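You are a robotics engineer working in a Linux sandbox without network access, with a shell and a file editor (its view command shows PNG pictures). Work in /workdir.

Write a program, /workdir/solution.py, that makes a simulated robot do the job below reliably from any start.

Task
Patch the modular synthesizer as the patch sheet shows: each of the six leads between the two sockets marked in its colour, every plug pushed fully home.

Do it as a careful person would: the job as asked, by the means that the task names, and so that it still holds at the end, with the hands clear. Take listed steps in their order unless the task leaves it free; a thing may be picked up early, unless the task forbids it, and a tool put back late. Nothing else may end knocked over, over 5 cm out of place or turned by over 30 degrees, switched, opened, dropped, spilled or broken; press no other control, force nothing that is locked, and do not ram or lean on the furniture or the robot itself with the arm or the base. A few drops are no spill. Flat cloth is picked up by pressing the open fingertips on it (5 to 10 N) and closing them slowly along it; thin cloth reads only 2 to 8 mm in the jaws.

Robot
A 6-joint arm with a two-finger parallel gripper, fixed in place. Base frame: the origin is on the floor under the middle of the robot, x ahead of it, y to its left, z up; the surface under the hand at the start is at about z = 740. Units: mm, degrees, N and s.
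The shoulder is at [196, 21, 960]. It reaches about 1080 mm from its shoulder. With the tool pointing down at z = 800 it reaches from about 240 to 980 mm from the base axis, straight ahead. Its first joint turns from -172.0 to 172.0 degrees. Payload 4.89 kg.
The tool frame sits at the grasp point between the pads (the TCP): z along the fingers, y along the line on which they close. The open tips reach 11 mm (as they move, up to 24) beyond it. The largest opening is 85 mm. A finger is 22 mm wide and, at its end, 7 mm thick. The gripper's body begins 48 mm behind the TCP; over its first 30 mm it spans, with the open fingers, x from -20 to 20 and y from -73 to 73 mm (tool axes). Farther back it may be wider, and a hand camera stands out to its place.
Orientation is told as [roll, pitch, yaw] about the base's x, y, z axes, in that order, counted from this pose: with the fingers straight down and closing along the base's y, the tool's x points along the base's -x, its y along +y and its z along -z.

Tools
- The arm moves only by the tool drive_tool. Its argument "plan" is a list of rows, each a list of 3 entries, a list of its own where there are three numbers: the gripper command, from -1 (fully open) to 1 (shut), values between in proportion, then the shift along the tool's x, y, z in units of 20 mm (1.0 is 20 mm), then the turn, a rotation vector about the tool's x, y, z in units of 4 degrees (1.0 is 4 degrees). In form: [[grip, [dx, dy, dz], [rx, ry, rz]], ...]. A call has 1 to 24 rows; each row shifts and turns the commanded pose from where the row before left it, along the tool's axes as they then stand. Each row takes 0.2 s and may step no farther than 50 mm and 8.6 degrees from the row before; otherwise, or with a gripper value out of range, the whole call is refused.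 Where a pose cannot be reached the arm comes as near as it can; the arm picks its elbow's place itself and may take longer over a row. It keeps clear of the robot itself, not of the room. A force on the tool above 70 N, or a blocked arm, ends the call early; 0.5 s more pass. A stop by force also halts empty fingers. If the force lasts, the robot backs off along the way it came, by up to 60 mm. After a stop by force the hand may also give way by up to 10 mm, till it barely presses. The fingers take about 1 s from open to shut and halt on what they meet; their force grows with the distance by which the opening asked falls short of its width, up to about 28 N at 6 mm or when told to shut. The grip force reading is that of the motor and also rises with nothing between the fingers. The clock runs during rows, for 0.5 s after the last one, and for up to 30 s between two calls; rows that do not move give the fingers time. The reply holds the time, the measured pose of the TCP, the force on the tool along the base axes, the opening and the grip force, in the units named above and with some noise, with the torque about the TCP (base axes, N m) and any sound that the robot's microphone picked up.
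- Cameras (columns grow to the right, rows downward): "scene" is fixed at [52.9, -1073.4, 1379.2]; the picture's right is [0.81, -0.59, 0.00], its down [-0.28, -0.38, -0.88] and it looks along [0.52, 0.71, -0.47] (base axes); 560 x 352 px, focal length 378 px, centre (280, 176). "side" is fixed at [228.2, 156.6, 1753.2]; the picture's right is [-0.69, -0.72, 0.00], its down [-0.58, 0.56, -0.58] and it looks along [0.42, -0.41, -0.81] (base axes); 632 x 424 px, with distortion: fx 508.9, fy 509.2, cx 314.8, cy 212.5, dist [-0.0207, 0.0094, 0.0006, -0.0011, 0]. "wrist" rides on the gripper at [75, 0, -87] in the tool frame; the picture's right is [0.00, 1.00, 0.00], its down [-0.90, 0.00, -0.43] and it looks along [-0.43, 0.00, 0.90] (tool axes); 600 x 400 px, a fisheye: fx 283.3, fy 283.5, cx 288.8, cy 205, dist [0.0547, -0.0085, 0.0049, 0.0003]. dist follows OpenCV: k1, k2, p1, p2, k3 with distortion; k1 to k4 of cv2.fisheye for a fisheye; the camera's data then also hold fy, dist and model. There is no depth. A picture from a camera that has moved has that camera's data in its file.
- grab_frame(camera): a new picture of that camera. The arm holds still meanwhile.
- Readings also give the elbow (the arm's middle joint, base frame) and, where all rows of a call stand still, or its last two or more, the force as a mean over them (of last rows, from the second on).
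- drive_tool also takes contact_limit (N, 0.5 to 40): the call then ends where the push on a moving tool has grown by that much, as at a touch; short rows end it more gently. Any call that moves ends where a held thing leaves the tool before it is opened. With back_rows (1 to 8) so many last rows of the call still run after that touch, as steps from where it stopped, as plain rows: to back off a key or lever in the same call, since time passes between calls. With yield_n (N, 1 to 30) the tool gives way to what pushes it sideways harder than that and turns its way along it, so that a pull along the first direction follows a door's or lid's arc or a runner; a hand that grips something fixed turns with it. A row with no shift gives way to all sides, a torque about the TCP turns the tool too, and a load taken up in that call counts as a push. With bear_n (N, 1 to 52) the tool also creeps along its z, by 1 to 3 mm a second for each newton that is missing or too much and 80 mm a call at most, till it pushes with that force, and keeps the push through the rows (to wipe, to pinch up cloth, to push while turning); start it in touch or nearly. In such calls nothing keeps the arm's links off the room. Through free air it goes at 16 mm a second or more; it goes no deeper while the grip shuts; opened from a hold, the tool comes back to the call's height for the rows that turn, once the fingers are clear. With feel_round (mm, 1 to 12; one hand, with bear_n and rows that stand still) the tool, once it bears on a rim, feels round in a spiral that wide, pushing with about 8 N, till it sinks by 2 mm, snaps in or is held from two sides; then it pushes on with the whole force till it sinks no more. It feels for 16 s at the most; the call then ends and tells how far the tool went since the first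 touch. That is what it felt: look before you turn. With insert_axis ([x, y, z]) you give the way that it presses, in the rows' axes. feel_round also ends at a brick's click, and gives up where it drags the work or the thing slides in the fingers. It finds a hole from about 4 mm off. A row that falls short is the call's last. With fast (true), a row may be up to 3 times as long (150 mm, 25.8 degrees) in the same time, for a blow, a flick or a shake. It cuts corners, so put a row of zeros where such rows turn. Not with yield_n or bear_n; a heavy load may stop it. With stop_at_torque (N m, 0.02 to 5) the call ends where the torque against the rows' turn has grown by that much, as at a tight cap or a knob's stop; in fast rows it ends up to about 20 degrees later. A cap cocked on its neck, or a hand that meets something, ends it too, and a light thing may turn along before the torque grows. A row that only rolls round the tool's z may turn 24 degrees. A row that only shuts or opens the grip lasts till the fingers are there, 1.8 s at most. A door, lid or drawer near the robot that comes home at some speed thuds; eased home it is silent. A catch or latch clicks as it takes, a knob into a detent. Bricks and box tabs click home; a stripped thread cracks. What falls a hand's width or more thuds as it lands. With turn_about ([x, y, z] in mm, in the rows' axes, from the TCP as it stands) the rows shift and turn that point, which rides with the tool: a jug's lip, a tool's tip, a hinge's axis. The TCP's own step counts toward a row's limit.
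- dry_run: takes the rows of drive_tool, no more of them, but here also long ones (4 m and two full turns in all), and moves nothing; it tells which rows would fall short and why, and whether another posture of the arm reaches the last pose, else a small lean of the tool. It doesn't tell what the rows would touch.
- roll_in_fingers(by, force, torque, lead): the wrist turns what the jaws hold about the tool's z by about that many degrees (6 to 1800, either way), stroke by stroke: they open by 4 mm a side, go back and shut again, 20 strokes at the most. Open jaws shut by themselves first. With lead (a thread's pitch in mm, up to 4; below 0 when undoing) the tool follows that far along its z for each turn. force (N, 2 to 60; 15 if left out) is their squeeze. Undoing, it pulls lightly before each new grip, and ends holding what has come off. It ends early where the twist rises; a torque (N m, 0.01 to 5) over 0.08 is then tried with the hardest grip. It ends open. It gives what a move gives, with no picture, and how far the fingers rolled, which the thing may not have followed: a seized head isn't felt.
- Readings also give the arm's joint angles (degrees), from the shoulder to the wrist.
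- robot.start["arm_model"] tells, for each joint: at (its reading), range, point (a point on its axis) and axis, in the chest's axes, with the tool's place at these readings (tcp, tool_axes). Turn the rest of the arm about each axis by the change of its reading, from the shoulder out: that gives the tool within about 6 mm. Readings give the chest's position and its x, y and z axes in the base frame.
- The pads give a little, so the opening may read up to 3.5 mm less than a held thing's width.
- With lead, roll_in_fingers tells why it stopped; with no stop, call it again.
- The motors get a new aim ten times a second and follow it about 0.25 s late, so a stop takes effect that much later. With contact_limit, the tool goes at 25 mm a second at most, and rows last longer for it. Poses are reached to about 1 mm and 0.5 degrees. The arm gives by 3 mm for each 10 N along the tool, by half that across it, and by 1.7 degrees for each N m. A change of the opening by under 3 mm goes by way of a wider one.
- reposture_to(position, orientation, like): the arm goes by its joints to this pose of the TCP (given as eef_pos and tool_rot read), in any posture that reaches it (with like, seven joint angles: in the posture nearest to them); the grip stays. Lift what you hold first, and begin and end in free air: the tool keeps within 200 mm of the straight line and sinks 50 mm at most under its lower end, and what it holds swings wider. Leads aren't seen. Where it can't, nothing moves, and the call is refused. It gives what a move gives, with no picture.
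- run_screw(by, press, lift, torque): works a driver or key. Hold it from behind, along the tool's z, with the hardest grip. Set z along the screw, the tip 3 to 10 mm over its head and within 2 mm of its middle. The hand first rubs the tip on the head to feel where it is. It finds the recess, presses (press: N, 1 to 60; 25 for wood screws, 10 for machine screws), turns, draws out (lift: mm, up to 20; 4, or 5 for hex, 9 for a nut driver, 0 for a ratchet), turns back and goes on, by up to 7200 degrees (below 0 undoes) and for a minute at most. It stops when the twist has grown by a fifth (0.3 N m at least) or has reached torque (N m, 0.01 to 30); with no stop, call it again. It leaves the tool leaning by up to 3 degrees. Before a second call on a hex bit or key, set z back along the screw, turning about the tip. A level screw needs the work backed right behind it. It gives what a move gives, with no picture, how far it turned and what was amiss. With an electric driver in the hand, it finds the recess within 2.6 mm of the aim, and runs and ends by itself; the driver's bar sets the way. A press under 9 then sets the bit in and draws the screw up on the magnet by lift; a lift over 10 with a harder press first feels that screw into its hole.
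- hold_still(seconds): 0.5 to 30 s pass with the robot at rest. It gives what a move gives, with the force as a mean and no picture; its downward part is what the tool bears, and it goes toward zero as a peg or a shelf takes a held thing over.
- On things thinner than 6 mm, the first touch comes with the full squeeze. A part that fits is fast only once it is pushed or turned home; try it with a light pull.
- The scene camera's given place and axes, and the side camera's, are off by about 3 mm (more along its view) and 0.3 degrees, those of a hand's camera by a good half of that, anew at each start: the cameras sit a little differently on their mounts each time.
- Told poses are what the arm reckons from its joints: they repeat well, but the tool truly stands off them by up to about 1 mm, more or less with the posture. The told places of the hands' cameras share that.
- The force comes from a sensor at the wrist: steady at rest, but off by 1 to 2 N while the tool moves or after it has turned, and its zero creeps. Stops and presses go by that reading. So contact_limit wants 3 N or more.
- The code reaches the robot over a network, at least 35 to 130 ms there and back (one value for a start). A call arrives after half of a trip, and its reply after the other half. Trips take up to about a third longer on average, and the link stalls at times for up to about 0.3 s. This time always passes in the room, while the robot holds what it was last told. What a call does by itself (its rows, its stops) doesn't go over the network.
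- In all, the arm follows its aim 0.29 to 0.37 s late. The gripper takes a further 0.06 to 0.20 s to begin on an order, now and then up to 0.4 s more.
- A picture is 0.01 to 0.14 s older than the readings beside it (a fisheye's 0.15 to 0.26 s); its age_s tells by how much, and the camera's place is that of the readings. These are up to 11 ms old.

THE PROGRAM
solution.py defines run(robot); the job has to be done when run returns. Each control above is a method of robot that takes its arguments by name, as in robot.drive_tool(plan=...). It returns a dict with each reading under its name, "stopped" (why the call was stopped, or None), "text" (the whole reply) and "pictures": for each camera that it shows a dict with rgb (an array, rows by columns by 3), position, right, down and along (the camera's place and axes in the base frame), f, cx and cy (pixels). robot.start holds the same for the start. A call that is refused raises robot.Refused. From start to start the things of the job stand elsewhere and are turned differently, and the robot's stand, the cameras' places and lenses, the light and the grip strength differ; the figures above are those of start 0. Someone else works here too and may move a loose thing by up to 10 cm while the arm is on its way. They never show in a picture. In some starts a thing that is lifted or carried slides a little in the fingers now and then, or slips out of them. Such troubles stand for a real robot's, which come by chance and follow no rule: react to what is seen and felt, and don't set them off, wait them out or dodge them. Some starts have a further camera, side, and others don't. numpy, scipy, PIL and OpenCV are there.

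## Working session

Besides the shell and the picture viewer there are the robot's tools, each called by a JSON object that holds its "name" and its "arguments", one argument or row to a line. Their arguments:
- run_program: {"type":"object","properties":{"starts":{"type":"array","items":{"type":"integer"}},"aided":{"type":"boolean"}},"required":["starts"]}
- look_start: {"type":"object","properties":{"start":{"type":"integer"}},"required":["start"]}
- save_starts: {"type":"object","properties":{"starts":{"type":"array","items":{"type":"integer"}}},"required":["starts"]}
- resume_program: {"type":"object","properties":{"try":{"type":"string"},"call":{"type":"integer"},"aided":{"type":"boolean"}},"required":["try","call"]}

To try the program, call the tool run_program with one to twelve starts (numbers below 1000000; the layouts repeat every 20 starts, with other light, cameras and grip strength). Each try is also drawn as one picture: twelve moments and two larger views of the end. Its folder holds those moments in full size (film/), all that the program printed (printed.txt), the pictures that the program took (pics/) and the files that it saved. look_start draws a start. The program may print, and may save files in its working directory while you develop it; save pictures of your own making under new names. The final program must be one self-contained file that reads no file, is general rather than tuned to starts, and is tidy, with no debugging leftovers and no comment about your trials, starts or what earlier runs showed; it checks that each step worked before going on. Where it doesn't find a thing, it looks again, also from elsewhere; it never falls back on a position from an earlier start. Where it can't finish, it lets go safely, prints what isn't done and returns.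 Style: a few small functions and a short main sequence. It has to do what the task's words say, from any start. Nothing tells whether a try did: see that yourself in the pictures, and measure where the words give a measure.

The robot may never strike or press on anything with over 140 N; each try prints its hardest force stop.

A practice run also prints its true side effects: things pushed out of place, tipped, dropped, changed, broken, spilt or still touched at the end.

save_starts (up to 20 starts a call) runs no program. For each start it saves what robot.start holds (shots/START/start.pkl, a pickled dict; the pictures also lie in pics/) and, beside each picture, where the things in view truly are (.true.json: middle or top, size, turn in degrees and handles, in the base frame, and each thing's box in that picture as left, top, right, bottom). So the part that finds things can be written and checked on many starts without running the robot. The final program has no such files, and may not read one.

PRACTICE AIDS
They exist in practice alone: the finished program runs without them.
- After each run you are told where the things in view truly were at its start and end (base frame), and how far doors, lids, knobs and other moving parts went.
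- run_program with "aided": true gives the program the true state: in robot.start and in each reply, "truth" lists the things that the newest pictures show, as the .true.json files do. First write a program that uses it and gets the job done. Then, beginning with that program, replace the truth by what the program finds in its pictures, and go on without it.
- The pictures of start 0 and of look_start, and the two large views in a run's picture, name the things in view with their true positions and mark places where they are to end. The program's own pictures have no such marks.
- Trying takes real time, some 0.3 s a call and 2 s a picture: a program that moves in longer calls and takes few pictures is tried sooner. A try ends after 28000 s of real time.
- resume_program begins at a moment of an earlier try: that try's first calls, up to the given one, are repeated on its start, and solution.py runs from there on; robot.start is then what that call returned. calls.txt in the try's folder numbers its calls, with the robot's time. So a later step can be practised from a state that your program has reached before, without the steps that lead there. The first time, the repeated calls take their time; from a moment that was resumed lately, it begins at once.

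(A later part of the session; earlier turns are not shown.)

View /workdir/runs/011_start12/film.png

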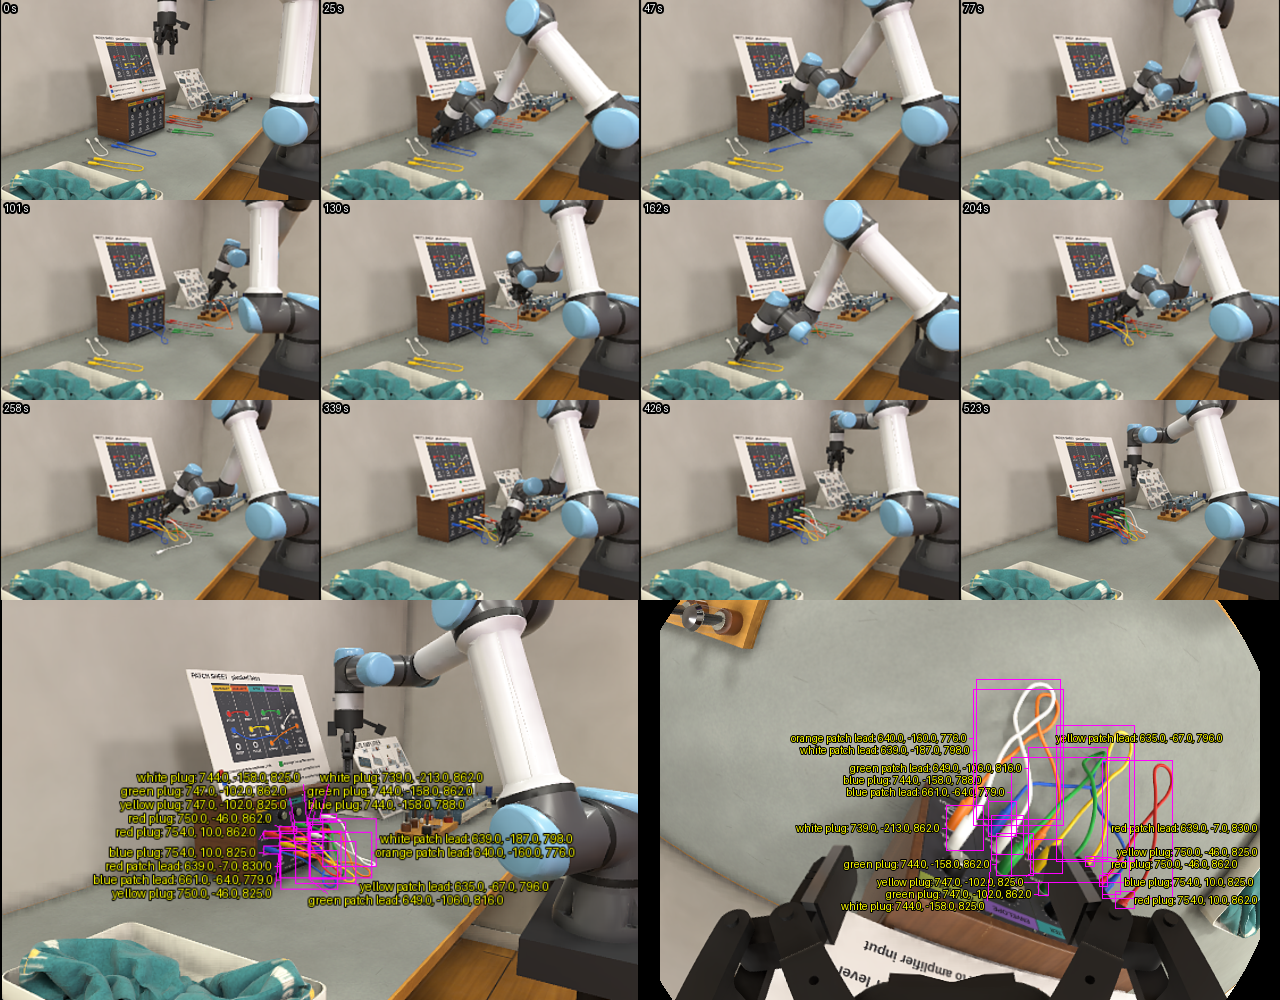

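```bash
cd /workdir && wc -l dev/core.py && sed -n 1,420p dev/core.py
```

```text
694 dev/core.py
"""Patch the modular synthesizer as its patch sheet shows.

Work is planned in the bench frame: origin on the table under the middle of the
panel, x into the panel, y to the left, z up.  Units are mm, degrees and N.
"""
from collections import namedtuple
from itertools import combinations, permutations, product

import cv2
import numpy as np
from scipy.optimize import differential_evolution, least_squares
from scipy.spatial import ConvexHull
from scipy.spatial.transform import Rotation

SOCKETS = np.array([[0, 112 - 56 * col, 122 - 37 * row]
                    for row in range(3) for col in range(5)], float)
HUES = {"red": (2, 9), "orange": (26, 9), "yellow": (51, 9), "green": (130, 25), "blue": (224, 15)}


class Trouble(Exception):
    """A step did not work."""


# ---------------------------------------------------------------- geometry

def frame(position=(0, 0, 0), heading=0, pitch=0):
    """A pose whose x axis has this heading and rises by this pitch."""
    pose = np.eye(4)
    pose[:3, :3] = Rotation.from_euler("yz", [-pitch, heading], degrees=True).as_matrix()
    pose[:3, 3] = position
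    return pose


def hand(position, heading=0, tilt=0):
    """A tool pose with the fingers down, tilted forward along the heading."""
    return frame(position, heading, tilt) @ np.diag([-1.0, 1, -1, 1])


def screw(values):
    """The pose of a shift and a rotation vector."""
    pose = frame(values[:3])
    pose[:3, :3] = Rotation.from_rotvec(values[3:], degrees=True).as_matrix()
    return pose


def carry(pose, points):
    return np.asarray(points, float) @ pose[:3, :3].T + pose[:3, 3]


def shifted(pose, x=0, y=0, z=0):
    return frame((x, y, z)) @ pose


def lattice(origin, down, right, rows, cols):
    """Points origin + row * down + col * right."""
    return (np.asarray(origin, float) + np.multiply.outer(rows, down)[:, None]
            + np.multiply.outer(cols, right)[None])


def unit(vectors):
    return vectors / np.linalg.norm(vectors, axis=-1, keepdims=True)


def ramp(values, none, full):
    return np.clip((values - none) / (full - none), 0, 1)


class View:
    """A picture of the hand's fisheye camera, with the camera's pose."""

    def __init__(self, picture, cast):
        self.rgb = np.float32(picture["rgb"] / cast)
        self.focal = np.array([picture["f"], picture["fy"]])
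        self.centre = np.array([picture["cx"], picture["cy"]])
        self.lens = np.r_[picture["dist"][::-1], 1]
        self.told = frame(picture["position"])
        self.told[:3, :3] = np.transpose([picture[k] for k in ("right", "down", "along")])
        self.pose = self.told

    def project(self, points):
        local = carry(np.linalg.inv(self.pose), points)
        radius = np.hypot(local[..., :1], local[..., 1:2]) + 1e-9
        angle = np.arctan2(radius, local[..., 2:])
        bent = angle * np.polyval(self.lens, angle ** 2)
        return self.centre + self.focal * local[..., :2] * bent / radius

    def sample(self, image, points):
        pixels = self.project(points).astype(np.float32)
        return cv2.remap(image, pixels, None, cv2.INTER_LINEAR)

    def tints(self, on_dark=False):
        """For each lead's colour, how much each pixel shows it, on the table or on dark ground."""
        def sharp(strength, weakest):
            return ramp(strength / cv2.dilate(strength, np.ones((5, 5))).clip(weakest), 0.3, 0.75)

        rgb = cv2.GaussianBlur(self.rgb, (0, 0), 0.7)
        hue, saturation, value = cv2.split(cv2.cvtColor(rgb, cv2.COLOR_RGB2HSV))
        level = np.median(value[:len(value) // 2])
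        if on_dark:
            vivid, pale = value * saturation / level, value * (1 - saturation) / level
        else:
            ground = np.where(value > 0.55 * level, value, level).clip(1, 255).astype(np.uint8)
            vivid = sharp(saturation * value / (value + 15), 0.45)
            pale = sharp(value / cv2.medianBlur(ground, 61) - 1, 0.3) * ramp(saturation, 0.25, 0.15)
        return {"white": pale, **{colour: vivid * ramp(abs((hue - middle + 180) % 360 - 180), width + 7, width)
                                  for colour, (middle, width) in HUES.items()}}


# --------------------------------------------------------------------- arm

class Arm:
    """Moves the tool and takes pictures, in the bench frame once that is known."""

    def __init__(self, robot):
        self.robot, self.reply = robot, robot.start
        self.bench, self.mount, self.cast = np.eye(4), np.eye(4), np.ones(3)
        self.goal, self.width, self.heard = self.pose, 85, ""

    @property
    def pose(self):
        pose = frame(self.reply["eef_pos"])
        pose[:3, :3] = Rotation.from_euler("xyz", self.reply["tool_rot"], degrees=True).as_matrix()
        return np.linalg.inv(self.bench) @ pose @ hand((0, 0, 0))

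    def move(self, *poses, step=45, rest=0, **options):
        """Go through the poses in straight lines; tell whether the way was free."""
        rows, grip = [], 1 - self.width / 42.5
        for pose in poses:
            change = np.linalg.inv(self.goal) @ pose
            turn = Rotation.from_matrix(change[:3, :3]).as_rotvec(degrees=True)
            count = int(max(np.linalg.norm(change[:3, 3]) / step, np.linalg.norm(turn) / 8)) + 1
            for i in range(count):
                shift = Rotation.from_rotvec(-turn * i / count, degrees=True).apply(change[:3, 3])
                rows.append([grip, (shift / count / 20).tolist(), (turn / count / 4).tolist()])
            self.goal = pose
        rows += [[grip, [0, 0, 0], [0, 0, 0]]] * rest
        for first in range(0, len(rows), 24):
            self.reply = self.robot.drive_tool(plan=rows[first:first + 24], **options)
            self.heard += self.reply["text"].partition("heard")[2]
            if self.reply["stopped"]:
                self.goal = self.pose
                return False
        if rest > 1:
            self.goal = self.pose
        return True

    def go(self, *poses, **options):
        if not self.move(*poses, **options):
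            raise Trouble(f"the arm was stopped ({self.reply['stopped']})")

    def grip(self, width):
        self.width = width
        self.move(rest=1)
        return self.reply["opening"]

    def look(self):
        view = View(self.robot.grab_frame(camera="wrist")["pictures"]["wrist"], self.cast)
        view.pose = np.linalg.inv(self.bench) @ view.told @ self.mount
        return view

    def set_bench(self, bench):
        self.goal = np.linalg.inv(bench) @ self.bench @ self.goal
        self.bench = bench


# ------------------------------------------------------------------- panel

def guess_panel(view, table):
    """The pose at which the grid of sockets best covers bright spots on dark ground."""
    grey = cv2.GaussianBlur(view.rgb.min(2), (0, 0), 1.3) / np.median(view.rgb)
    ground = cv2.morphologyEx(grey, cv2.MORPH_OPEN, np.ones((13, 13)))
    spots = np.minimum(grey - ground, 0.35) * (ground < 0.65)
    steps = np.arange(-1000, 1000, 3.0)
    eye = view.pose[:3, 3]
    columns = sum(view.sample(spots, lattice((*eye[:2], table + z), (1, 0, 0), (0, 1, 0), steps, steps))
                  for z in SOCKETS[::5, 2])
    cells = np.argwhere(columns > 0.4 * columns.max())
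    best = -np.inf, None
    for heading in range(0, 360, 2):
        ahead, left = frame(heading=heading)[:2, :2].T

        def at(y):
            index = np.rint(cells + left * y / 3).astype(int).clip(0, len(steps) - 1)
            return columns[index[:, 0], index[:, 1]]

        marks = np.array([at(y) - (at(y - 17) + at(y + 17)) / 2 for y in SOCKETS[:5, 1]])
        score = (marks.mean(0) + marks.min(0)) * (steps[cells] @ ahead > 0)
        if score.max() > best[0]:
            best = score.max(), frame((*eye[:2] + steps[cells[score.argmax()]], table), heading)
    return best[1]


def find_rings(view, reach):
    """The sockets whose rings show within reach of their places, and their pixels."""
    steps = np.arange(-10, 10.1, 0.5)
    radius = np.hypot(*np.meshgrid(steps, steps))
    blur = max(1.0, np.linalg.norm(view.pose[:3, 3]) / 200)
    ring = cv2.GaussianBlur(np.float32((radius > 3.7) & (radius < 8)), (0, 0), blur)
    steps = np.arange(-10 - reach, 10.1 + reach, 0.5)
    sockets, places = [], []
    for socket in SOCKETS:
        patch = view.sample(view.rgb, lattice(socket, (0, 0, 1), (0, 1, 0), steps, steps))
        match = cv2.matchTemplate(patch.mean(2), ring, cv2.TM_CCOEFF_NORMED)
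        _, score, _, (i, j) = cv2.minMaxLoc(match)
        if score > 0.85 and 0 < min(i, j) and max(i, j) < 4 * reach:
            y, z = [k + (a - c) / (a - 2 * b + c) / 2
                    for k, (a, b, c) in ((i, match[j, i - 1:i + 2]), (j, match[j - 1:j + 2, i]))]
            sockets.append(socket)
            places.append(socket + (0, y / 2 - reach, z / 2 - reach))
    return np.reshape(sockets, (-1, 3)), view.project(np.reshape(places, (-1, 3)))


def fit_bench(arm, sightings):
    """Fit the bench frame and the camera's seat on its mount to all rings seen."""
    def poses(x):
        return arm.bench @ frame(x[:3], x[3]), screw(x[4:])

    def misfit(x):
        bench, mount = poses(x)
        errors = [x[4:7] / 4, x[7:] * 2.5]
        for view, sockets, pixels in sightings:
            view.pose = np.linalg.inv(bench) @ view.told @ mount
            errors.append((view.project(sockets) - pixels).ravel())
        return np.concatenate(errors)

    bench, arm.mount = poses(least_squares(misfit, np.zeros(10), loss="soft_l1").x)
    arm.set_bench(bench)


def locate_panel(arm):
    """Look round for the panel, then measure it from several sides."""
    bearing = np.degrees(np.arctan2(arm.goal[1, 3], arm.goal[0, 3]))
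    for turn in (0, 25, -25, 60, -60):
        arm.move(frame(heading=bearing + turn) @ hand((500, 0, 1080), 0, 42), rest=3)
        view = arm.look()
        bench = guess_panel(view, 740)
        view.pose = np.linalg.inv(bench) @ view.told
        sightings = [(view, *find_rings(view, 10))]
        if len(sightings[0][1]) >= 9:
            break
    else:
        raise Trouble("the synthesizer's panel was not found")
    arm.set_bench(bench)
    fit_bench(arm, sightings)
    for pose in (hand((-90, 0, 260), 0, 8), hand((-80, -80, 150), 25, 35),
                 hand((-60, 0, 130), 0, 50), hand((-80, 80, 150), -25, 35)):
        arm.move(pose, rest=3)
        view = arm.look()
        sightings.append((view, *find_rings(view, 10)))
        fit_bench(arm, sightings)
    view = sightings[1][0]
    table = lattice((-160, -150, 0), (5, 0, 0), (0, 5, 0), range(25), range(60))
    grey = np.median(view.sample(view.rgb, table), (0, 1))
    arm.cast = grey / grey.mean()


# ------------------------------------------------------------------- sheet

MARKS = carry(frame((84.5, 0, 355.7), 0, -20), 1.056 * (SOCKETS - SOCKETS.mean(0)))


def read_marks(view):
    """The two sockets of each colour whose marks stand out on the sheet."""
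    patch = {}
    for colour, tint in view.tints(on_dark=True).items():
        discs = cv2.morphologyEx(tint, cv2.MORPH_OPEN, np.ones((7, 7)))
        scores = view.sample(cv2.dilate(discs, np.ones((5, 5))), MARKS[None])[0]
        first, second, third = np.argsort(-scores)[:3]
        if scores[third] < 0.75 * scores[second]:
            patch[colour] = {int(first), int(second)}
    return patch


def read_sheet(arm):
    for x, y in ((-110, 0), (-80, 30), (-80, -30)):
        arm.move(hand((x, y, 470), 0, 50), rest=3)
        patch = read_marks(arm.look())
        if len(set().union(*patch.values())) == 12:
            return patch
    raise Trouble("the patch sheet could not be read")


def is_above(socket, other):
    return socket < other and socket % 5 == other % 5


def working_order(patch):
    """The colours in an order that fills each column from below, as the hand comes from above."""
    def awkwardness(order):
        sockets = [socket for colour in order for socket in patch[colour]]
        covered = sum(is_above(*pair) for pair in combinations(sockets, 2))
        return covered, [SOCKETS[list(patch[colour]), 2].sum() for colour in order]

    return min(permutations(sorted(patch)), key=awkwardness)


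# ------------------------------------------------------------------- table

SYNTHESIZER = np.array([[(0, -152, 0), (200, 152, 204)], [(-48, -122, 40), (0, 122, 168)],
                        [(28, -210, 200), (190, 210, 350)], [(80, -210, 350), (190, 210, 495)]])
OPEN_GRIPPER = np.array([[(-20, 38, -60), (14, 75, 13)], [(-20, -75, -60), (14, -38, 13)],
                         [(-20, -75, -70), (22, 75, -42)]])
CORNER = -410 - 600j
TABLE = lattice((CORNER.real, CORNER.imag, 5), (1, 0, 0), (0, 1, 0), range(760), range(1200))


class Chart:
    """The table as one view shows it, in cells of 1 mm.  A place on it is x + iy."""

    def __init__(self, view, tool):
        seen = np.ones(view.rgb.shape[:2], np.float32)
        grid = np.array(list(product(np.linspace(0, 1, 5), repeat=3)))
        for pose, boxes in ((np.eye(4), SYNTHESIZER), (tool, OPEN_GRIPPER)):
            for low, high in boxes:
                pixels = view.project(carry(pose, low + grid * (high - low)))
                cv2.fillConvexPoly(seen, cv2.convexHull(np.int32(pixels.round())), 0)
        tints = view.tints()
        layers = view.sample(np.dstack(list(tints.values())) * seen[..., None], TABLE)
        self.things = layers.sum(2).clip(0, 1)
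        bulky = cv2.morphologyEx(np.uint8(self.things > 0.4), cv2.MORPH_OPEN, np.ones((15, 15)))
        _, labels, stats, _ = cv2.connectedComponentsWithStats(bulky)
        free = np.uint8(abs(TABLE[..., 1]) < 490)
        for label in 1 + np.flatnonzero(stats[1:, cv2.CC_STAT_AREA] > 3000):
            cv2.fillConvexPoly(free, cv2.convexHull(cv2.findNonZero(np.uint8(labels == label))), 0)
        self.room = cv2.distanceTransform(free, cv2.DIST_L2, 5).clip(0, 1000)
        x, y, z = (view.pose[:3, 3] - TABLE).T
        near = (np.hypot(x, 1.6 * y) < 1.45 * z).T
        self.leads = dict(zip(tints, cv2.split(layers * (free * near)[..., None])))

    @staticmethod
    def at(layer, places):
        cells = np.rint(places - CORNER)
        return layer[cells.real.astype(int).clip(0, layer.shape[0] - 1),
                     cells.imag.astype(int).clip(0, layer.shape[1] - 1)]

    def probe(self, layer, places, ways, ahead, aside):
        """The layer's mean at these distances ahead of the places and to both sides of them."""
        offsets = np.add.outer(ahead, np.outer(aside, (1j, -1j))).ravel()
        return sum(self.at(layer, places + ways * offset) for offset in offsets) / len(offsets)

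    def find(self, colour, pattern, least, spacing):
        """Poses on the table at which the colour shows this pattern, the best first."""
        layer = self.leads[colour]
        places = CORNER + np.argwhere(layer[::2, ::2] > 0.4) @ (2, 2j)
        headings = np.arange(-180, 180, 4)
        ways = np.exp(1j * np.radians(headings))
        scores = sum(weight * self.probe(layer, places[:, None], ways, ahead, aside)
                     for weight, ahead, aside in pattern)
        found = []
        while scores.max(initial=0) > least:
            i, j = np.unravel_index(scores.argmax(), scores.shape)
            found.append(frame((places[i].real, places[i].imag, 0), headings[j]))
            self.scores = getattr(self, "scores", []) + [scores[i, j]]  # DEBUG
            scores[abs(places - places[i]) < spacing] = 0
        return found

    def crowding(self, colour, pose):
        """How much else lies on the lead, and how much beside it, where the fingers would close."""
        place, way, ahead = complex(*pose[:2, 3]), complex(*pose[:2, 0]), range(-14, 9, 2)
        return (self.probe(self.things - self.leads[colour], place, way, ahead, (0, 2, 4)),
                self.probe(self.things, place, way, ahead, range(10, 21, 2)))


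# Patterns are (weight, distances ahead, distances aside), from a barrel's middle or a cable.
PLUG_PATTERN = [(0.65, range(-14, 15, 4), [4.5]), (0.35, range(-42, -17, 4), [0]),
                (-0.3, range(-12, 13, 8), [10]), (-0.4, range(-37, -24, 4), [6]),
                (-0.7, (21, 23, 26, 30), [0, 4])]
CABLE_PATTERN = [(1, range(-9, 10, 3), [0]), (-1, (-8, 0, 8), [6])]


def rim(x, radius):
    angles = np.linspace(0, 2 * np.pi, 16, endpoint=False)
    return np.c_[np.full(16, x), radius * np.cos(angles), radius * np.sin(angles)]


# A plug's frame sits where the pin leaves the barrel, with x along the pin.
BARREL, SLEEVE = np.r_[rim(0, 6.5), rim(-32, 6.5)], np.r_[rim(-32, 4.6), rim(-46, 3.1)]
GRASP = hand((-29.8, 0, 19.6), 0, 35)


def fit_plug(view, tint, guess, spread):
    """The plug's pose within spread of the guess whose outline shows best, and the contrast there."""
    def pose(x):
        return guess @ frame((-16, 0, 0)) @ screw(x * spread) @ frame((16, 0, 0))

    def outside(x, pixels):
        hulls = [ConvexHull(view.project(carry(pose(x), part))).equations for part in (BARREL, SLEEVE)]
        return np.min([(np.float32(hull) @ pixels).max(0) for hull in hulls], 0)

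    def contrast(x):
        distance = outside(x, pixels)
        edge = distance * np.exp(-np.minimum(distance ** 2, 50) / 3)
        inner, outer = (-edge).clip(1e-9), edge.clip(1e-9)
        return values @ (inner / inner.sum() - outer / outer.sum())

    rows, cols = np.indices(tint.shape).reshape(2, -1)
    pixels = np.float32([cols, rows, np.ones_like(rows)])
    near = outside(np.zeros(6), pixels) < 22
    pixels, values = pixels[:, near], tint.ravel()[near]
    values = values / max(np.percentile(values, 90), 0.5)
    best = differential_evolution(lambda x: 0.05 * x @ x - contrast(x), [(-1, 1)] * 6, x0=np.zeros(6),
                                  popsize=6, maxiter=40, tol=0.001, polish=False, seed=0).x
    return pose(best), contrast(best)


# --------------------------------------------------------------- clearance

def chain(start, end, radius, count):
    """Spheres (x, y, z, radius) in a row."""
    centres = np.linspace(start, end, count, axis=-2)
    return np.concatenate([centres, np.full_like(centres[..., :1], radius)], -1)


FINGER = np.concatenate([chain((x, *start), (x, *end), 8, 4) for x in (-5, 5) for start, end in
                         (((15, 16), (22, -8)), ((39, -14), (59, -54)), ((59, -54), (32, -68)))])
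HAND = np.concatenate([FINGER, FINGER * (1, -1, 1, 1), chain((0, 0, -85), (0, 0, -262), 42, 7),
                       chain((80, -8, -97), (80, 8, -97), 22, 2), [(-35, 0, -100, 24)]])


def arm_spheres(arm, poses):
```

```bash
cd /workdir && sed -n 420,900p dev/core.py
```

```text
def arm_spheres(arm, poses):
    """Spheres that cover the hand, wrist and forearm at these tool poses, and which are in reach."""
    joints = np.array(arm.robot.start["arm_model"]["point"]) + arm.robot.start["chest position"]
    shoulder = carry(np.linalg.inv(arm.bench), joints[0])
    along = poses[:, :3, 2]
    wrist = poses[:, :3, 3] - 242 * along
    x, y, _ = (wrist - shoulder).T
    swing = np.arctan2(y, x) - np.arcsin(134 / np.maximum(np.hypot(x, y), 134))
    left = np.stack([-np.sin(swing), np.cos(swing), 0 * swing], 1)
    out = unit(np.cross(along, left))
    knee = wrist - 100 * out
    end = knee - 127 * left
    span = np.linalg.norm(end - shoulder, axis=1, keepdims=True)
    back = unit(shoulder - end)
    bend = np.arccos(np.clip((392 ** 2 + span ** 2 - 425 ** 2) / (2 * 392 * span), -1, 1))
    elbow = end + 392 * (back * np.cos(bend) + np.cross(left, back) * np.sin(bend))
    gripper = np.tile(HAND, (len(poses), 1, 1))
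    gripper[..., :3] = np.einsum("nij,sj->nsi", poses[:, :3, :3], HAND[:, :3]) + poses[:, None, :3, 3]
    spheres = np.concatenate([gripper, chain(wrist, knee - 15 * out, 44, 5),
                              chain(knee, end - 35 * left, 44, 6), chain(end, elbow, 44, 10)], 1)
    unwound = (poses[:, :3, 0] * out).sum(1) < 0.95
    return spheres, (np.hypot(x, y) > 260) & (span[:, 0] < 805) & unwound


def clearance(arm, chart, poses):
    """The arm's least distance from the synthesizer and bulky things; none if out of reach."""
    spheres, reachable = arm_spheres(arm, np.array(poses))
    centres, radii = spheres[..., :3], spheres[..., 3]
    gaps = [np.linalg.norm(centres - centres.clip(low, high), axis=-1) for low, high in SYNTHESIZER]
    gaps.append(np.hypot(chart.at(chart.room, centres @ (1, 1j, 0)), (centres[..., 2] - 120).clip(0)))
    return (np.min(gaps, 0) - radii).min() if reachable.all() else -np.inf


# -------------------------------------------------------------- picking up

Hold = namedtuple("Hold", "cost grasp opening plug way")


def travel(arm, pose, **options):
    """Go to a pose; if it is far, facing ahead through the free space before the panel."""
    def aloof(pose):
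        return shifted(pose, min(0, -120 - pose[0, 3]), 0, max(0, 190 - pose[2, 3]))

    way = [aloof(arm.goal), aloof(pose)]
    if pose[:3, 1] @ arm.goal[:3, 1] < -0.5:
        way.insert(1, hand((way[0] + way[1])[:3, 3] / 2, 0, 20))
    elif np.linalg.norm(pose[:2, 3] - arm.goal[:2, 3]) < 80:
        way = []
    arm.go(*way, pose, **options)


def hover(grasp):
    """The pose from which the hand comes down to a grasp: above it and away from the sheet."""
    x, y = grasp[:2, 3]
    return shifted(grasp, 0, np.sign(y) * np.clip(290 - abs(y), 0, 50) * ramp(x, -60, 0), 135)


def is_over(arm, grasp):
    change = np.linalg.inv(arm.goal) @ hover(grasp)
    return np.linalg.norm(change[:3, 3]) < 25 and np.trace(change) > 3.85


def accessible(arm, chart, hold):
    descent = np.linspace(shifted(hold.grasp, z=20), hover(hold.grasp), 4)
    return clearance(arm, chart, [hold.grasp, *descent, *hold.way]) > 6


def plugging_holds(chart, colour, middle):
    """Holds on a plug with which it can be plugged in."""
    for skew in (0, 10, -10, 20, -20):
        turned = middle @ frame((0, 0, 6.5), skew)
        over, beside = chart.crowding(colour, turned)
        if over < 0.1:
            yield Hold(abs(skew) / 20 + 5 * beside + abs(middle[1, 3]) / 100, turned @ frame((16, 0, 0)) @ GRASP,
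                       24 + abs(skew) / 2, middle @ frame((16, 0, 6.5)), [])


def towing_holds(chart, colour, spot, on_plug, loose):
    """Holds on a plug or cable, with the way on which to draw it to a better place."""
    x, y = spot[:2, 3]
    back = max(-220, (-180 if on_plug else -300) - x)
    out = np.sign(y) * np.clip(abs(y), 260 * loose, 300) - y
    turn = np.clip(-np.degrees(np.arctan2(spot[1, 0], spot[0, 0])), -90, 90) * (on_plug and x < 0)
    for heading, skew in product((0, 180), (0, 22, -22, 45, -45)):
        turned = spot @ frame(heading=heading + skew)
        cost = 30 + abs(skew) / 15 + 20 * sum(chart.crowding(colour, turned)) + x / 30 - turned[0, 0] / 2
        for tilt in (0, 15, 30, 45):
            tool = hand((-11 + tilt / 4, 0, 0), 0, tilt) @ frame((-11, 0, -24))
            grasp, end = turned @ tool, shifted(turned @ frame(heading=turn) @ tool, back, out)
            way = [shifted(grasp, 0, out / 2, 25), shifted(grasp, back / 3, out, 40),
                   shifted(end, z=40), shifted(end, z=6)]
            yield Hold(cost + tilt / 40 - abs(turn) / 20, grasp, 22 + abs(skew) * (0.6 if on_plug else 0.3),
                       spot @ frame((16, 0, 6.5)) if on_plug else None, way)


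def holds(chart, colour, loose):
    """All holds on a lead; its cable is only taken while both plugs are loose."""
    plugs = chart.find(colour, PLUG_PATTERN, 0.74, 20)[:2]
    for middle in plugs:
        yield from plugging_holds(chart, colour, middle)
        yield from towing_holds(chart, colour, middle, True, loose)
    for spot in chart.find(colour, CABLE_PATTERN, 0.5, 12) if loose else []:
        if all(np.linalg.norm((spot - middle)[:3, 3]) > 45 for middle in plugs):
            yield from towing_holds(chart, colour, spot, False, loose)


def aim(arm, colour, loose):
    """Hover over the best hold in sight, and return it as seen from there."""
    for _ in range(4):
        view = arm.look()
        chart = Chart(view, arm.pose)
        options = sorted(holds(chart, colour, loose), key=lambda hold: hold.cost - 2 * is_over(arm, hold.grasp))
        hold = next((hold for hold in options if accessible(arm, chart, hold)), None)
        DEBUG("aim", arm, colour, chart, options, hold)
        if hold is None:
            return None
        if not is_over(arm, hold.grasp):
            travel(arm, hover(hold.grasp), rest=2)
        elif hold.plug is None:
            return hold
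        else:
            plug, _ = fit_plug(view, view.tints()[colour], hold.plug, (8, 4, 0, 0, 0, 8))
            return hold._replace(grasp=plug @ np.linalg.inv(hold.plug) @ hold.grasp)


def search(arm, colour, side, loose):
    """Look over the table, first on this side, for a hold on a lead."""
    arm.width = 85
    for x, y, z in ((-120, 270, 320), (-120, -270, 320), (-160, 0, 320), (-20, 330, 280), (-20, -330, 280)):
        travel(arm, hand((x, y * side, z)), rest=2)
        hold = aim(arm, colour, loose)
        if hold:
            return hold


def take(arm, hold):
    """Come down to the table and shut the fingers on the lead."""
    arm.width = hold.opening
    arm.go(shifted(hold.grasp, z=20), step=25)
    arm.move(shifted(hold.grasp, z=-0.5), step=4, contact_limit=8)
    thickness = arm.grip(0)
    DEBUG("took", thickness, arm.pose[2, 3].round(1), arm.reply["wrist_force"][2])
    if not (1 < thickness < 7 if hold.plug is None else 11.5 < thickness < 13.8):
        arm.grip(hold.opening)
        arm.move(shifted(hold.grasp, z=20), hover(hold.grasp))
        raise Trouble("the fingers missed the lead")


def lay_down(arm, *way):
    """Carry what the hand holds along this way to the table and let go of it."""
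    if arm.move(*way[:-1], shifted(way[-1], z=25), step=20):
        arm.move(way[-1], contact_limit=6)
    arm.grip(24)
    arm.move(shifted(arm.goal, z=20), hover(arm.goal))


def free_hand(arm, side):
    """Lay a plug that is still in the hand on the table before the panel."""
    if arm.width == 0 and arm.reply["opening"] > 2:
        place = hand((-220, np.clip(arm.goal[1, 3] + 120 * side, -250, 250), 32), 45 * side, 35)
        lay_down(arm, shifted(place, z=160), place)


# ------------------------------------------------------------- plugging in

def lay_out(arm, side, lifted):
    """Carry a lead's first plug so that the other comes to lie beside the panel's front."""
    if lifted:
        x, y = arm.goal[:2, 3]
        arm.go(hand((min(x, -120), y, 200), 0, 20), hand((-120, y, 480), 0, 20),
               hand((-90, 300 * side, 480), 0, 20), step=25, rest=8)
        arm.go(hand((-90, 300 * side, 390), 0, 20), hand((-90, 150 * side, 320), 0, 30), step=15)
    else:
        arm.go(hand((-230, 240 * side, 190), 0, 20), step=25)


def line_up(arm, colour, socket, side):
    """See how the plug sits in the fingers; return the tool's pose with the plug home."""
    travel(arm, frame((-56, np.clip(SOCKETS[socket, 1] + 28 * side, -84, 84), 168)) @ GRASP, step=30, rest=2)
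    view = arm.look()
    plug, contrast = fit_plug(view, view.tints(on_dark=True)[colour],
                              arm.pose @ np.linalg.inv(GRASP), (0, 3, 8, 0, 20, 2))
    DEBUG("held", arm, colour, plug, contrast)
    grasp = np.linalg.inv(plug) @ arm.pose
    if contrast < 0.15 or abs(plug[2, 0]) > 0.2 or not 11.5 < arm.reply["opening"] < 13.8:
        raise Trouble("the plug sits badly in the fingers")
    return frame(SOCKETS[socket]) @ grasp


def insert(arm, colour, socket, side):
    """Push the held plug into the socket till it snaps home, and let go of it."""
    for lift in (0, 0, 1.5, -1.5):
        home = shifted(line_up(arm, colour, socket, side), z=lift)
        arm.go(shifted(home, -56, 0, 168 - SOCKETS[socket, 2]), shifted(home, -45), shifted(home, -35), step=25)
        if arm.move(shifted(home, -22), step=1.7, contact_limit=7):
            break
        arm.go(shifted(home, -56), step=15)
    else:
        raise Trouble("the pin did not find its socket")
    arm.heard = ""
    for beyond in (5, 7, 9, 11):
        arm.move(shifted(home, beyond), step=4, contact_limit=25)
        DEBUG("push", arm, home)
        if "snap" in arm.heard:
            break
    arm.move(arm.pose)
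    arm.grip(26)
    arm.go(arm.goal @ frame((0, 0, -60)), step=20)
    if "snap" not in arm.heard:
        unplug(arm, socket)
        raise Trouble("the plug did not snap home")


def unplug(arm, socket):
    grasp = frame(SOCKETS[socket]) @ GRASP
    arm.width = 26
    travel(arm, grasp @ frame((0, 0, -100)))
    arm.go(grasp @ frame((0, 0, -25)), step=25)
    arm.move(grasp, contact_limit=8)
    arm.grip(0)
    arm.go(shifted(grasp, -45), step=5)
    arm.go(shifted(grasp, -60), shifted(grasp, -60, 0, 168 - SOCKETS[socket, 2]), step=25)


def plug_one(arm, colour, sockets, done, side, tangled):
    """Take the next step toward plugging in a lead; return the side on which it lies."""
    is_first = not sockets & done
    hold = search(arm, colour, side, loose=is_first)
    if hold:
        side = 1 if hold.grasp[1, 3] > 0 else -1
        take(arm, hold)
        if hold.way:
            lay_down(arm, *hold.way)
            return side
        arm.go(shifted(arm.goal, z=20), hover(hold.grasp), step=25)
    elif is_first:
        raise Trouble("the lead was not found")
    else:
        seated, = sockets & done
        done.remove(seated)
        unplug(arm, seated)
        is_first = tangled = True
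    if is_first:
        lay_out(arm, side, tangled)
    socket = max(sockets - done, key=lambda socket: (side * SOCKETS[socket, 1], socket))
    insert(arm, colour, socket, side)
    done.add(socket)
    return side


def patch_lead(arm, colour, sockets, done, side):
    tangled = False
    for _ in range(12):
        if sockets <= done:
            return side
        try:
            side = plug_one(arm, colour, sockets, done, side, tangled)
        except Trouble as trouble:
            print(f"{colour} lead: {trouble}; trying again")
            tangled = tangled or arm.width == 0
            free_hand(arm, side)
    raise Trouble(f"the {colour} lead could not be plugged in")


def run(robot):
    arm = Arm(robot)
    locate_panel(arm)
    patch = read_sheet(arm)
    done, side = set(), 1
    for colour in working_order(patch):
        side = patch_lead(arm, colour, patch[colour], done, side)
    arm.width = 85
    for y in (150, 0, -150):
        travel(arm, hand((-60, y, 250), -y / 5, 0), rest=2)
        arm.look()
```

```bash
cd /workdir && cat dev/dbg.py dev/tools.py dev/ed.py && ls runs | tail -20 && nproc
```

```text
# ======== debug tail
import pickle, time
def _h(P): return round(float(np.degrees(np.arctan2(P[1,0],P[0,0]))))
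def _p(P): return f'({P[0,3]:.0f},{P[1,3]:.0f},{_h(P)}°)'
_LOG = open('log.txt','w')
def LOG(*a): builtins.print(f'[{SPY.n} {SPY.last["t"]:.0f}s]', *a, file=_LOG, flush=True)
class Spy:
    def __init__(s, robot):
        s.r = robot; s.start = robot.start; s.Refused = robot.Refused; s.n = 0; s.arm = None; s.last = robot.start; s.frame = {}
    def drive_tool(s, **k):
        s.n += 1; s.last = r = s.r.drive_tool(**k)
        extra = [l for l in r['text'].split('\n') if l.split(':')[0] not in r or l.startswith('heard')]
        if r['stopped'] or extra and extra != ['heard: snap']: LOG('   ', [e[:140] for e in extra], r['stopped'], r['wrist_force'], s.arm.pose[:3,3].round().tolist())
        return r
    def grab_frame(s, **k):
        s.n += 1; r = s.r.grab_frame(**k); s.frame = r
        p = {a: b for a, b in r['pictures'][k['camera']].items()}
        pickle.dump(dict(pic=p, truth=r.get('truth'), bench=s.arm.bench, mount=s.arm.mount, cast=s.arm.cast, reply={a: b for a, b in s.last.items() if a not in ('pictures', 'truth')}), open(f'v{s.n:03d}.pkl', 'wb'))
        return r
    def __getattr__(s, name):
        f = getattr(s.r, name)
        def g(**k):
            s.n += 1; return f(**k)
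        return g
def _true(arm, colour, near):
    T = [carry(np.linalg.inv(arm.bench), t['centre']) for t in SPY.frame.get('truth') or [] if t['name'] == colour + ' plug']
    return min(T, key=lambda t: np.linalg.norm(t - near)) if T else None
def DEBUG(what, *a):
    if what == 'aim':
        arm, colour, chart, options, best = a
        chart.scores = []; F = chart.find(colour, PLUG_PATTERN, 0.68, 20)[:3]
        LOG('aim', colour, f'from ({arm.goal[0,3]:.0f},{arm.goal[1,3]:.0f},{arm.goal[2,3]:.0f})', ' '.join(f'{_p(P)}{s:.2f}/' + '%.1f,%.1f' % chart.crowding(colour, P) for P, s in zip(F, chart.scores)), '->', best and _p(best[1] @ hand((0,0,0))) + (' CABLE' if best.plug is None else ' TURN' if best.way else ''))
    elif what == 'held':
        arm, colour, plug, contrast = a
        E = GRASP @ np.linalg.inv(arm.pose) @ plug; c = carry(plug, (-8, 0, 0)); t = _true(arm, colour, c)
        LOG('held', colour, 'tip', (carry(E, (30, 0, 0)) - (30, 0, 0)).round(1).tolist(), f'pitch {np.degrees(E[2,0]):.1f} contrast {contrast:.2f} open', arm.reply['opening'], '' if t is None else (t - c).round(1).tolist())
    elif what == 'push':
        arm, home = a
        LOG('  push', (arm.pose - home)[:3, 3].round(1).tolist(), (arm.bench[:3,:3].T @ arm.reply['wrist_force']).round().tolist(), arm.heard.strip()[:30])
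    else: LOG(what, *a)
_Arm, _run = Arm, run
class Arm(_Arm):
    def __init__(s, robot):
        robot.arm = s; _Arm.__init__(s, robot)
def run(robot):
    global SPY
    SPY = Spy(robot)
    try: _run(SPY)
    except Trouble as t: print('TROUBLE', t)
    T = [carry(np.linalg.inv(SPY.arm.bench), t['centre']) for t in SPY.frame.get('truth') or [] if t['name'].endswith(' plug')]
    LOG('END', [round(float(t[0]), 1) for t in T], 'cpu', round(time.process_time()))
import builtins
def print(*a): builtins.print(*a); LOG('PRINT', *a)
import sys,pickle,glob,time
sys.path.insert(0,'/workdir/dev')
from core import *
def loadv(f,cast=None):
    d=pickle.load(open(f,'rb')); v=View(d['pic'],d.get('cast',1) if cast is None else cast); v.pose=np.linalg.inv(d['bench'])@v.told@d['mount']; v.d=d
    v.tool=frame(d['reply']['eef_pos']); v.tool[:3,:3]=Rotation.from_euler('xyz',d['reply']['tool_rot'],degrees=True).as_matrix(); v.tool=np.linalg.inv(d['bench'])@v.tool@hand((0,0,0))
    return v
def truth(v):
    B=v.d['bench']; yaw=np.degrees(np.arctan2(B[1,0],B[0,0]))
    return [(t['name'].split()[0],carry(np.linalg.inv(B),t['centre']),t.get('yaw',0)+90-yaw,t.get('tilt')) for t in v.d['truth'] or [] if t['name'].endswith('plug')]
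def surv(s): return sorted(glob.glob(f'/workdir/runs/00[567]_start{s}/v*.pkl'))
def grid(ims,cols):
    ims=list(ims)
    while len(ims)%cols: ims.append(ims[0]*0)
    return np.vstack([np.hstack(ims[i:i+cols]) for i in range(0,len(ims),cols)])
def save(name,im): cv2.imwrite('/workdir/tmp/'+name,np.clip(im,0,255).astype(np.uint8)[:,:,::-1])

def cast_s(s):
    v=loadv(surv(s)[-8]); g=np.median(v.sample(v.rgb,lattice((-160,-150,0),(5,0,0),(0,5,0),range(25),range(60))),(0,1)); return g/g.mean()
PAL=dict(red=(255,0,0),orange=(255,128,0),yellow=(255,255,0),green=(0,255,0),blue=(0,80,255),white=(255,255,255))
def show(t): return sum(t[c][...,None]*np.float32(PAL[c]) for c in t)
def head_of(P): return np.degrees(np.arctan2(P[1,0],P[0,0]))
class FakeArm:
    def __init__(s,layout,v):
        s.robot=s; s.start=pickle.load(open(f'/workdir/shots/{layout%20}/start.pkl','rb')); s.bench=v.d['bench']; s.goal=s.pose=v.tool
class Ed:
    def __init__(s,f='/workdir/dev/core.py'): s.f=f; s.s=open(f).read()
    def rep(s,a,b):
        assert s.s.count(a)==1,(s.s.count(a),a); s.s=s.s.replace(a,b); return s
    def between(s,a,b,new):
        i=s.s.index(a); j=s.s.index(b,i) if b else len(s.s); s.s=s.s[:i]+new+s.s[j:]; return s
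    def save(s): open(s.f,'w').write(s.s)
007_start11
007_start12
007_start13
007_start15
007_start16
007_start17
007_start18
007_start19
008_start0
008_start17
008_start8
009_start12
009_start17
009_start6
010_start12
010_start5
010_start6
011_start12
011_start17
011_start6
2
```

```bash
cd /workdir && cat runs/011_start17/log.txt | cut -c1-220 | head -70; ls runs/011_start17 | tr '\n' ' '
```

```text
[14 18s] aim blue from (-121,270,318) (32,224,8°)0.92/0.0,0.0 (38,184,8°)0.91/0.0,0.0 -> (18,224,-2°)
[16 23s] aim blue from (18,275,161) (34,224,8°)0.98/0.0,0.0 (38,184,8°)0.97/0.0,0.0 -> (20,224,-2°)
[19 29s] took 12.9 26.8 2.4
[23 37s] held blue tip [-0.0, -0.0, 0.1] pitch -0.2 contrast 0.43 open 12.9 [1.3, -0.5, -0.7]
[26 44s]   push [-0.8, 0.1, 0.9] [-17.0, -1.0, 0.0] : snap
[31 51s] aim blue from (-122,270,321) (-120,210,96°)1.00/0.0,0.0 (-50,74,0°)0.69/0.0,0.0 -> (-119,196,96°)
[33 55s] aim blue from (-118,197,161) (-120,216,96°)0.95/0.0,0.0 -> (-119,202,96°)
[36 62s] took 12.9 26.6 4.6
[39 68s] held blue tip [-0.0, 0.4, -0.2] pitch -0.2 contrast 0.44 open 12.9 [-0.8, 0.0, 0.2]
[42 75s]   push [0.9, -0.2, 0.8] [-15.0, 1.0, 2.0] : snap
[47 82s] aim orange from (-119,269,321)  -> None
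[49 87s] aim orange from (-119,-271,320) (30,-350,-20°)0.91/0.0,0.0 (10,-382,-24°)0.89/0.0,0.0 -> (17,-345,-20°)
[51 92s] aim orange from (16,-346,161) (30,-348,-20°)0.99/0.0,0.0 (10,-382,-24°)0.99/0.0,0.0 (-86,-464,-108°)0.70/0.0,0.1 -> (17,-343,-20°)
[54 98s] took 12.9 26.7 2.7
[58 106s] held orange tip [-0.0, 0.3, -0.6] pitch -0.4 contrast 0.50 open 12.9 
[61 114s]   push [1.1, 0.4, 0.5] [-10.0, -0.0, 1.0] : snap
[66 120s] aim orange from (-121,-270,320) (-172,-278,-80°)0.97/0.0,0.1 (-54,-76,0°)0.69/0.0,0.0 -> (-174,-264,-80°)
[68 124s] aim orange from (-174,-264,161) (-172,-282,-80°)1.00/0.0,0.2 -> (-174,-268,-80°)
[71 130s] took 12.9 26.5 3.1
[74 136s] held orange tip [-0.0, -0.0, -0.4] pitch -1.4 contrast 0.49 open 12.9 
[77 144s]   push [-1.0, 0.2, 0.7] [-18.0, 0.0, 4.0] : snap
[82 151s] aim yellow from (-120,-270,319)  -> None
[84 156s] aim yellow from (-120,269,319) (134,230,-28°)0.81/0.0,0.0 (154,266,-24°)0.77/0.0,0.0 -> (-20,350,8°) CABLE
[86 160s] aim yellow from (-21,350,159)  -> (-12,350,-12°) CABLE
[89 167s] took 3.9 24.6 0.6
[95 177s] aim yellow from (-120,270,321) (-164,298,168°)0.79/0.0,0.0 -> (-152,291,148°)
[98 185s] aim yellow from (-152,290,161)  -> None
[101 193s] aim yellow from (-119,-270,318)  -> None
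[103 196s] aim yellow from (-160,0,321) (-172,302,164°)0.68/0.0,0.1 -> (-220,322,-4°) CABLE
[105 201s] aim yellow from (-220,322,159) (-162,298,168°)0.86/0.0,0.0 -> (-150,291,148°)
[108 208s] aim yellow from (-150,290,161)  -> None
[111 216s] aim yellow from (-21,330,280) (-162,298,164°)0.79/0.0,0.0 -> (-151,290,144°)
[114 224s] aim yellow from (-151,290,161)  -> None
[117 232s] aim yellow from (-21,-330,279)  -> None
[117 232s] PRINT yellow lead: the lead was not found; trying again
[119 237s] aim yellow from (-121,270,320) (-164,298,168°)0.77/0.0,0.0 -> (-152,291,148°)
[122 245s] aim yellow from (-152,291,161)  -> None
[125 253s] aim yellow from (-119,-270,320)  -> None
[127 256s] aim yellow from (-160,0,319) (-172,302,164°)0.72/0.0,0.1 -> (-220,322,-8°) CABLE
[129 261s] aim yellow from (-218,322,158) (-162,298,168°)0.86/0.0,0.0 -> (-150,291,148°)
[132 269s] aim yellow from (-150,290,161)  -> None
[135 276s] aim yellow from (-20,331,280) (-166,300,164°)0.78/0.0,0.0 (-146,292,-32°)0.73/0.0,0.0 -> (-154,294,154°)
[138 284s] aim yellow from (-154,294,161)  -> None
[141 293s] aim yellow from (-17,-329,280)  -> None
[141 293s] PRINT yellow lead: the lead was not found; trying again
[143 298s] aim yellow from (-119,270,319) (-164,298,168°)0.77/0.0,0.0 -> (-152,291,148°)
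[146 306s] aim yellow from (-152,290,161)  -> None
[149 314s] aim yellow from (-122,-270,320)  -> None
[151 317s] aim yellow from (-160,-0,321)  -> (-222,322,-8°) CABLE
[153 322s] aim yellow from (-223,322,159) (-162,298,168°)0.86/0.0,0.0 -> (-150,291,148°)
[156 329s] aim yellow from (-150,290,161)  -> None
[159 337s] aim yellow from (-20,330,280) (-166,300,164°)0.81/0.0,0.0 (-146,292,-32°)0.71/0.0,0.0 -> (-154,294,154°)
[162 345s] aim yellow from (-154,294,161)  -> None
[165 354s] aim yellow from (-21,-330,279)  -> None
[165 354s] PRINT yellow lead: the lead was not found; trying again
[167 359s] aim yellow from (-119,270,320) (-164,298,168°)0.80/0.0,0.0 -> (-152,291,148°)
[170 366s] aim yellow from (-152,291,161)  -> None
[173 374s] aim yellow from (-117,-270,320)  -> None
[175 378s] aim yellow from (-160,-0,320)  -> (-222,322,-8°) CABLE
[177 382s] aim yellow from (-221,322,159) (-162,298,168°)0.87/0.0,0.0 -> (-150,291,148°)
[180 390s] aim yellow from (-150,291,161)  -> None
[183 397s] aim yellow from (-20,329,280) (-162,298,164°)0.78/0.0,0.0 -> (-151,290,144°)
[186 405s] aim yellow from (-152,290,161)  -> None
[189 414s] aim yellow from (-20,-330,277)  -> None
[189 414s] PRINT yellow lead: the lead was not found; trying again
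[191 419s] aim yellow from (-119,270,321) (-168,300,164°)0.78/0.0,0.0 -> (-156,294,154°)
[194 427s] aim yellow from (-155,294,161)  -> None
[197 435s] aim yellow from (-117,-270,320)  -> None
[199 438s] aim yellow from (-159,0,320) (-172,302,164°)0.71/0.0,0.1 -> (-222,322,-8°) CABLE
[201 442s] aim yellow from (-222,322,159) (-162,298,168°)0.87/0.0,0.0 (-86,286,0°)0.68/0.0,0.1 -> (-150,291,148°)
calls.txt film film.png log.txt pics printed.txt solution.py v002.pkl v004.pkl v006.pkl v008.pkl v010.pkl v012.pkl v014.pkl v016.pkl v023.pkl v031.pkl v033.pkl v039.pkl v047.pkl v049.pkl v051.pkl v058.pkl v066.pkl v068.pkl v074.pkl v082.pkl v084.pkl v086.pkl v095.pkl v098.pkl v101.pkl v103.pkl v105.pkl v108.pkl v111.pkl v114.pkl v117.pkl v119.pkl v122.pkl v125.pkl v127.pkl v129.pkl v132.pkl v135.pkl v138.pkl v141.pkl v143.pkl v146.pkl v149.pkl v151.pkl v153.pkl v156.pkl v159.pkl v162.pkl v165.pkl v167.pkl v170.pkl v173.pkl v175.pkl v177.pkl v180.pkl v183.pkl v186.pkl v189.pkl v191.pkl v194.pkl v197.pkl v199.pkl v201.pkl v204.pkl v207.pkl v210.pkl v213.pkl v215.pkl v218.pkl v221.pkl v223.pkl v225.pkl v228.pkl v231.pkl v234.pkl v237.pkl v239.pkl v242.pkl v245.pkl v247.pkl v249.pkl v252.pkl v255.pkl v258.pkl v261.pkl v263.pkl v266.pkl v269.pkl v271.pkl v273.pkl v276.pkl v279.pkl v282.pkl v285.pkl v287.pkl v290.pkl v293.pkl v295.pkl v297.pkl v300.pkl v303.pkl v306.pkl v309.pkl v311.pkl v314.pkl v317.pkl v319.pkl v321.pkl v324.pkl v327.pkl v330.pkl v333.pkl v335.pkl v338.pkl v341.pkl v343.pkl v345.pkl v348.pkl v351.pkl v354.pkl v357.pkl 
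```

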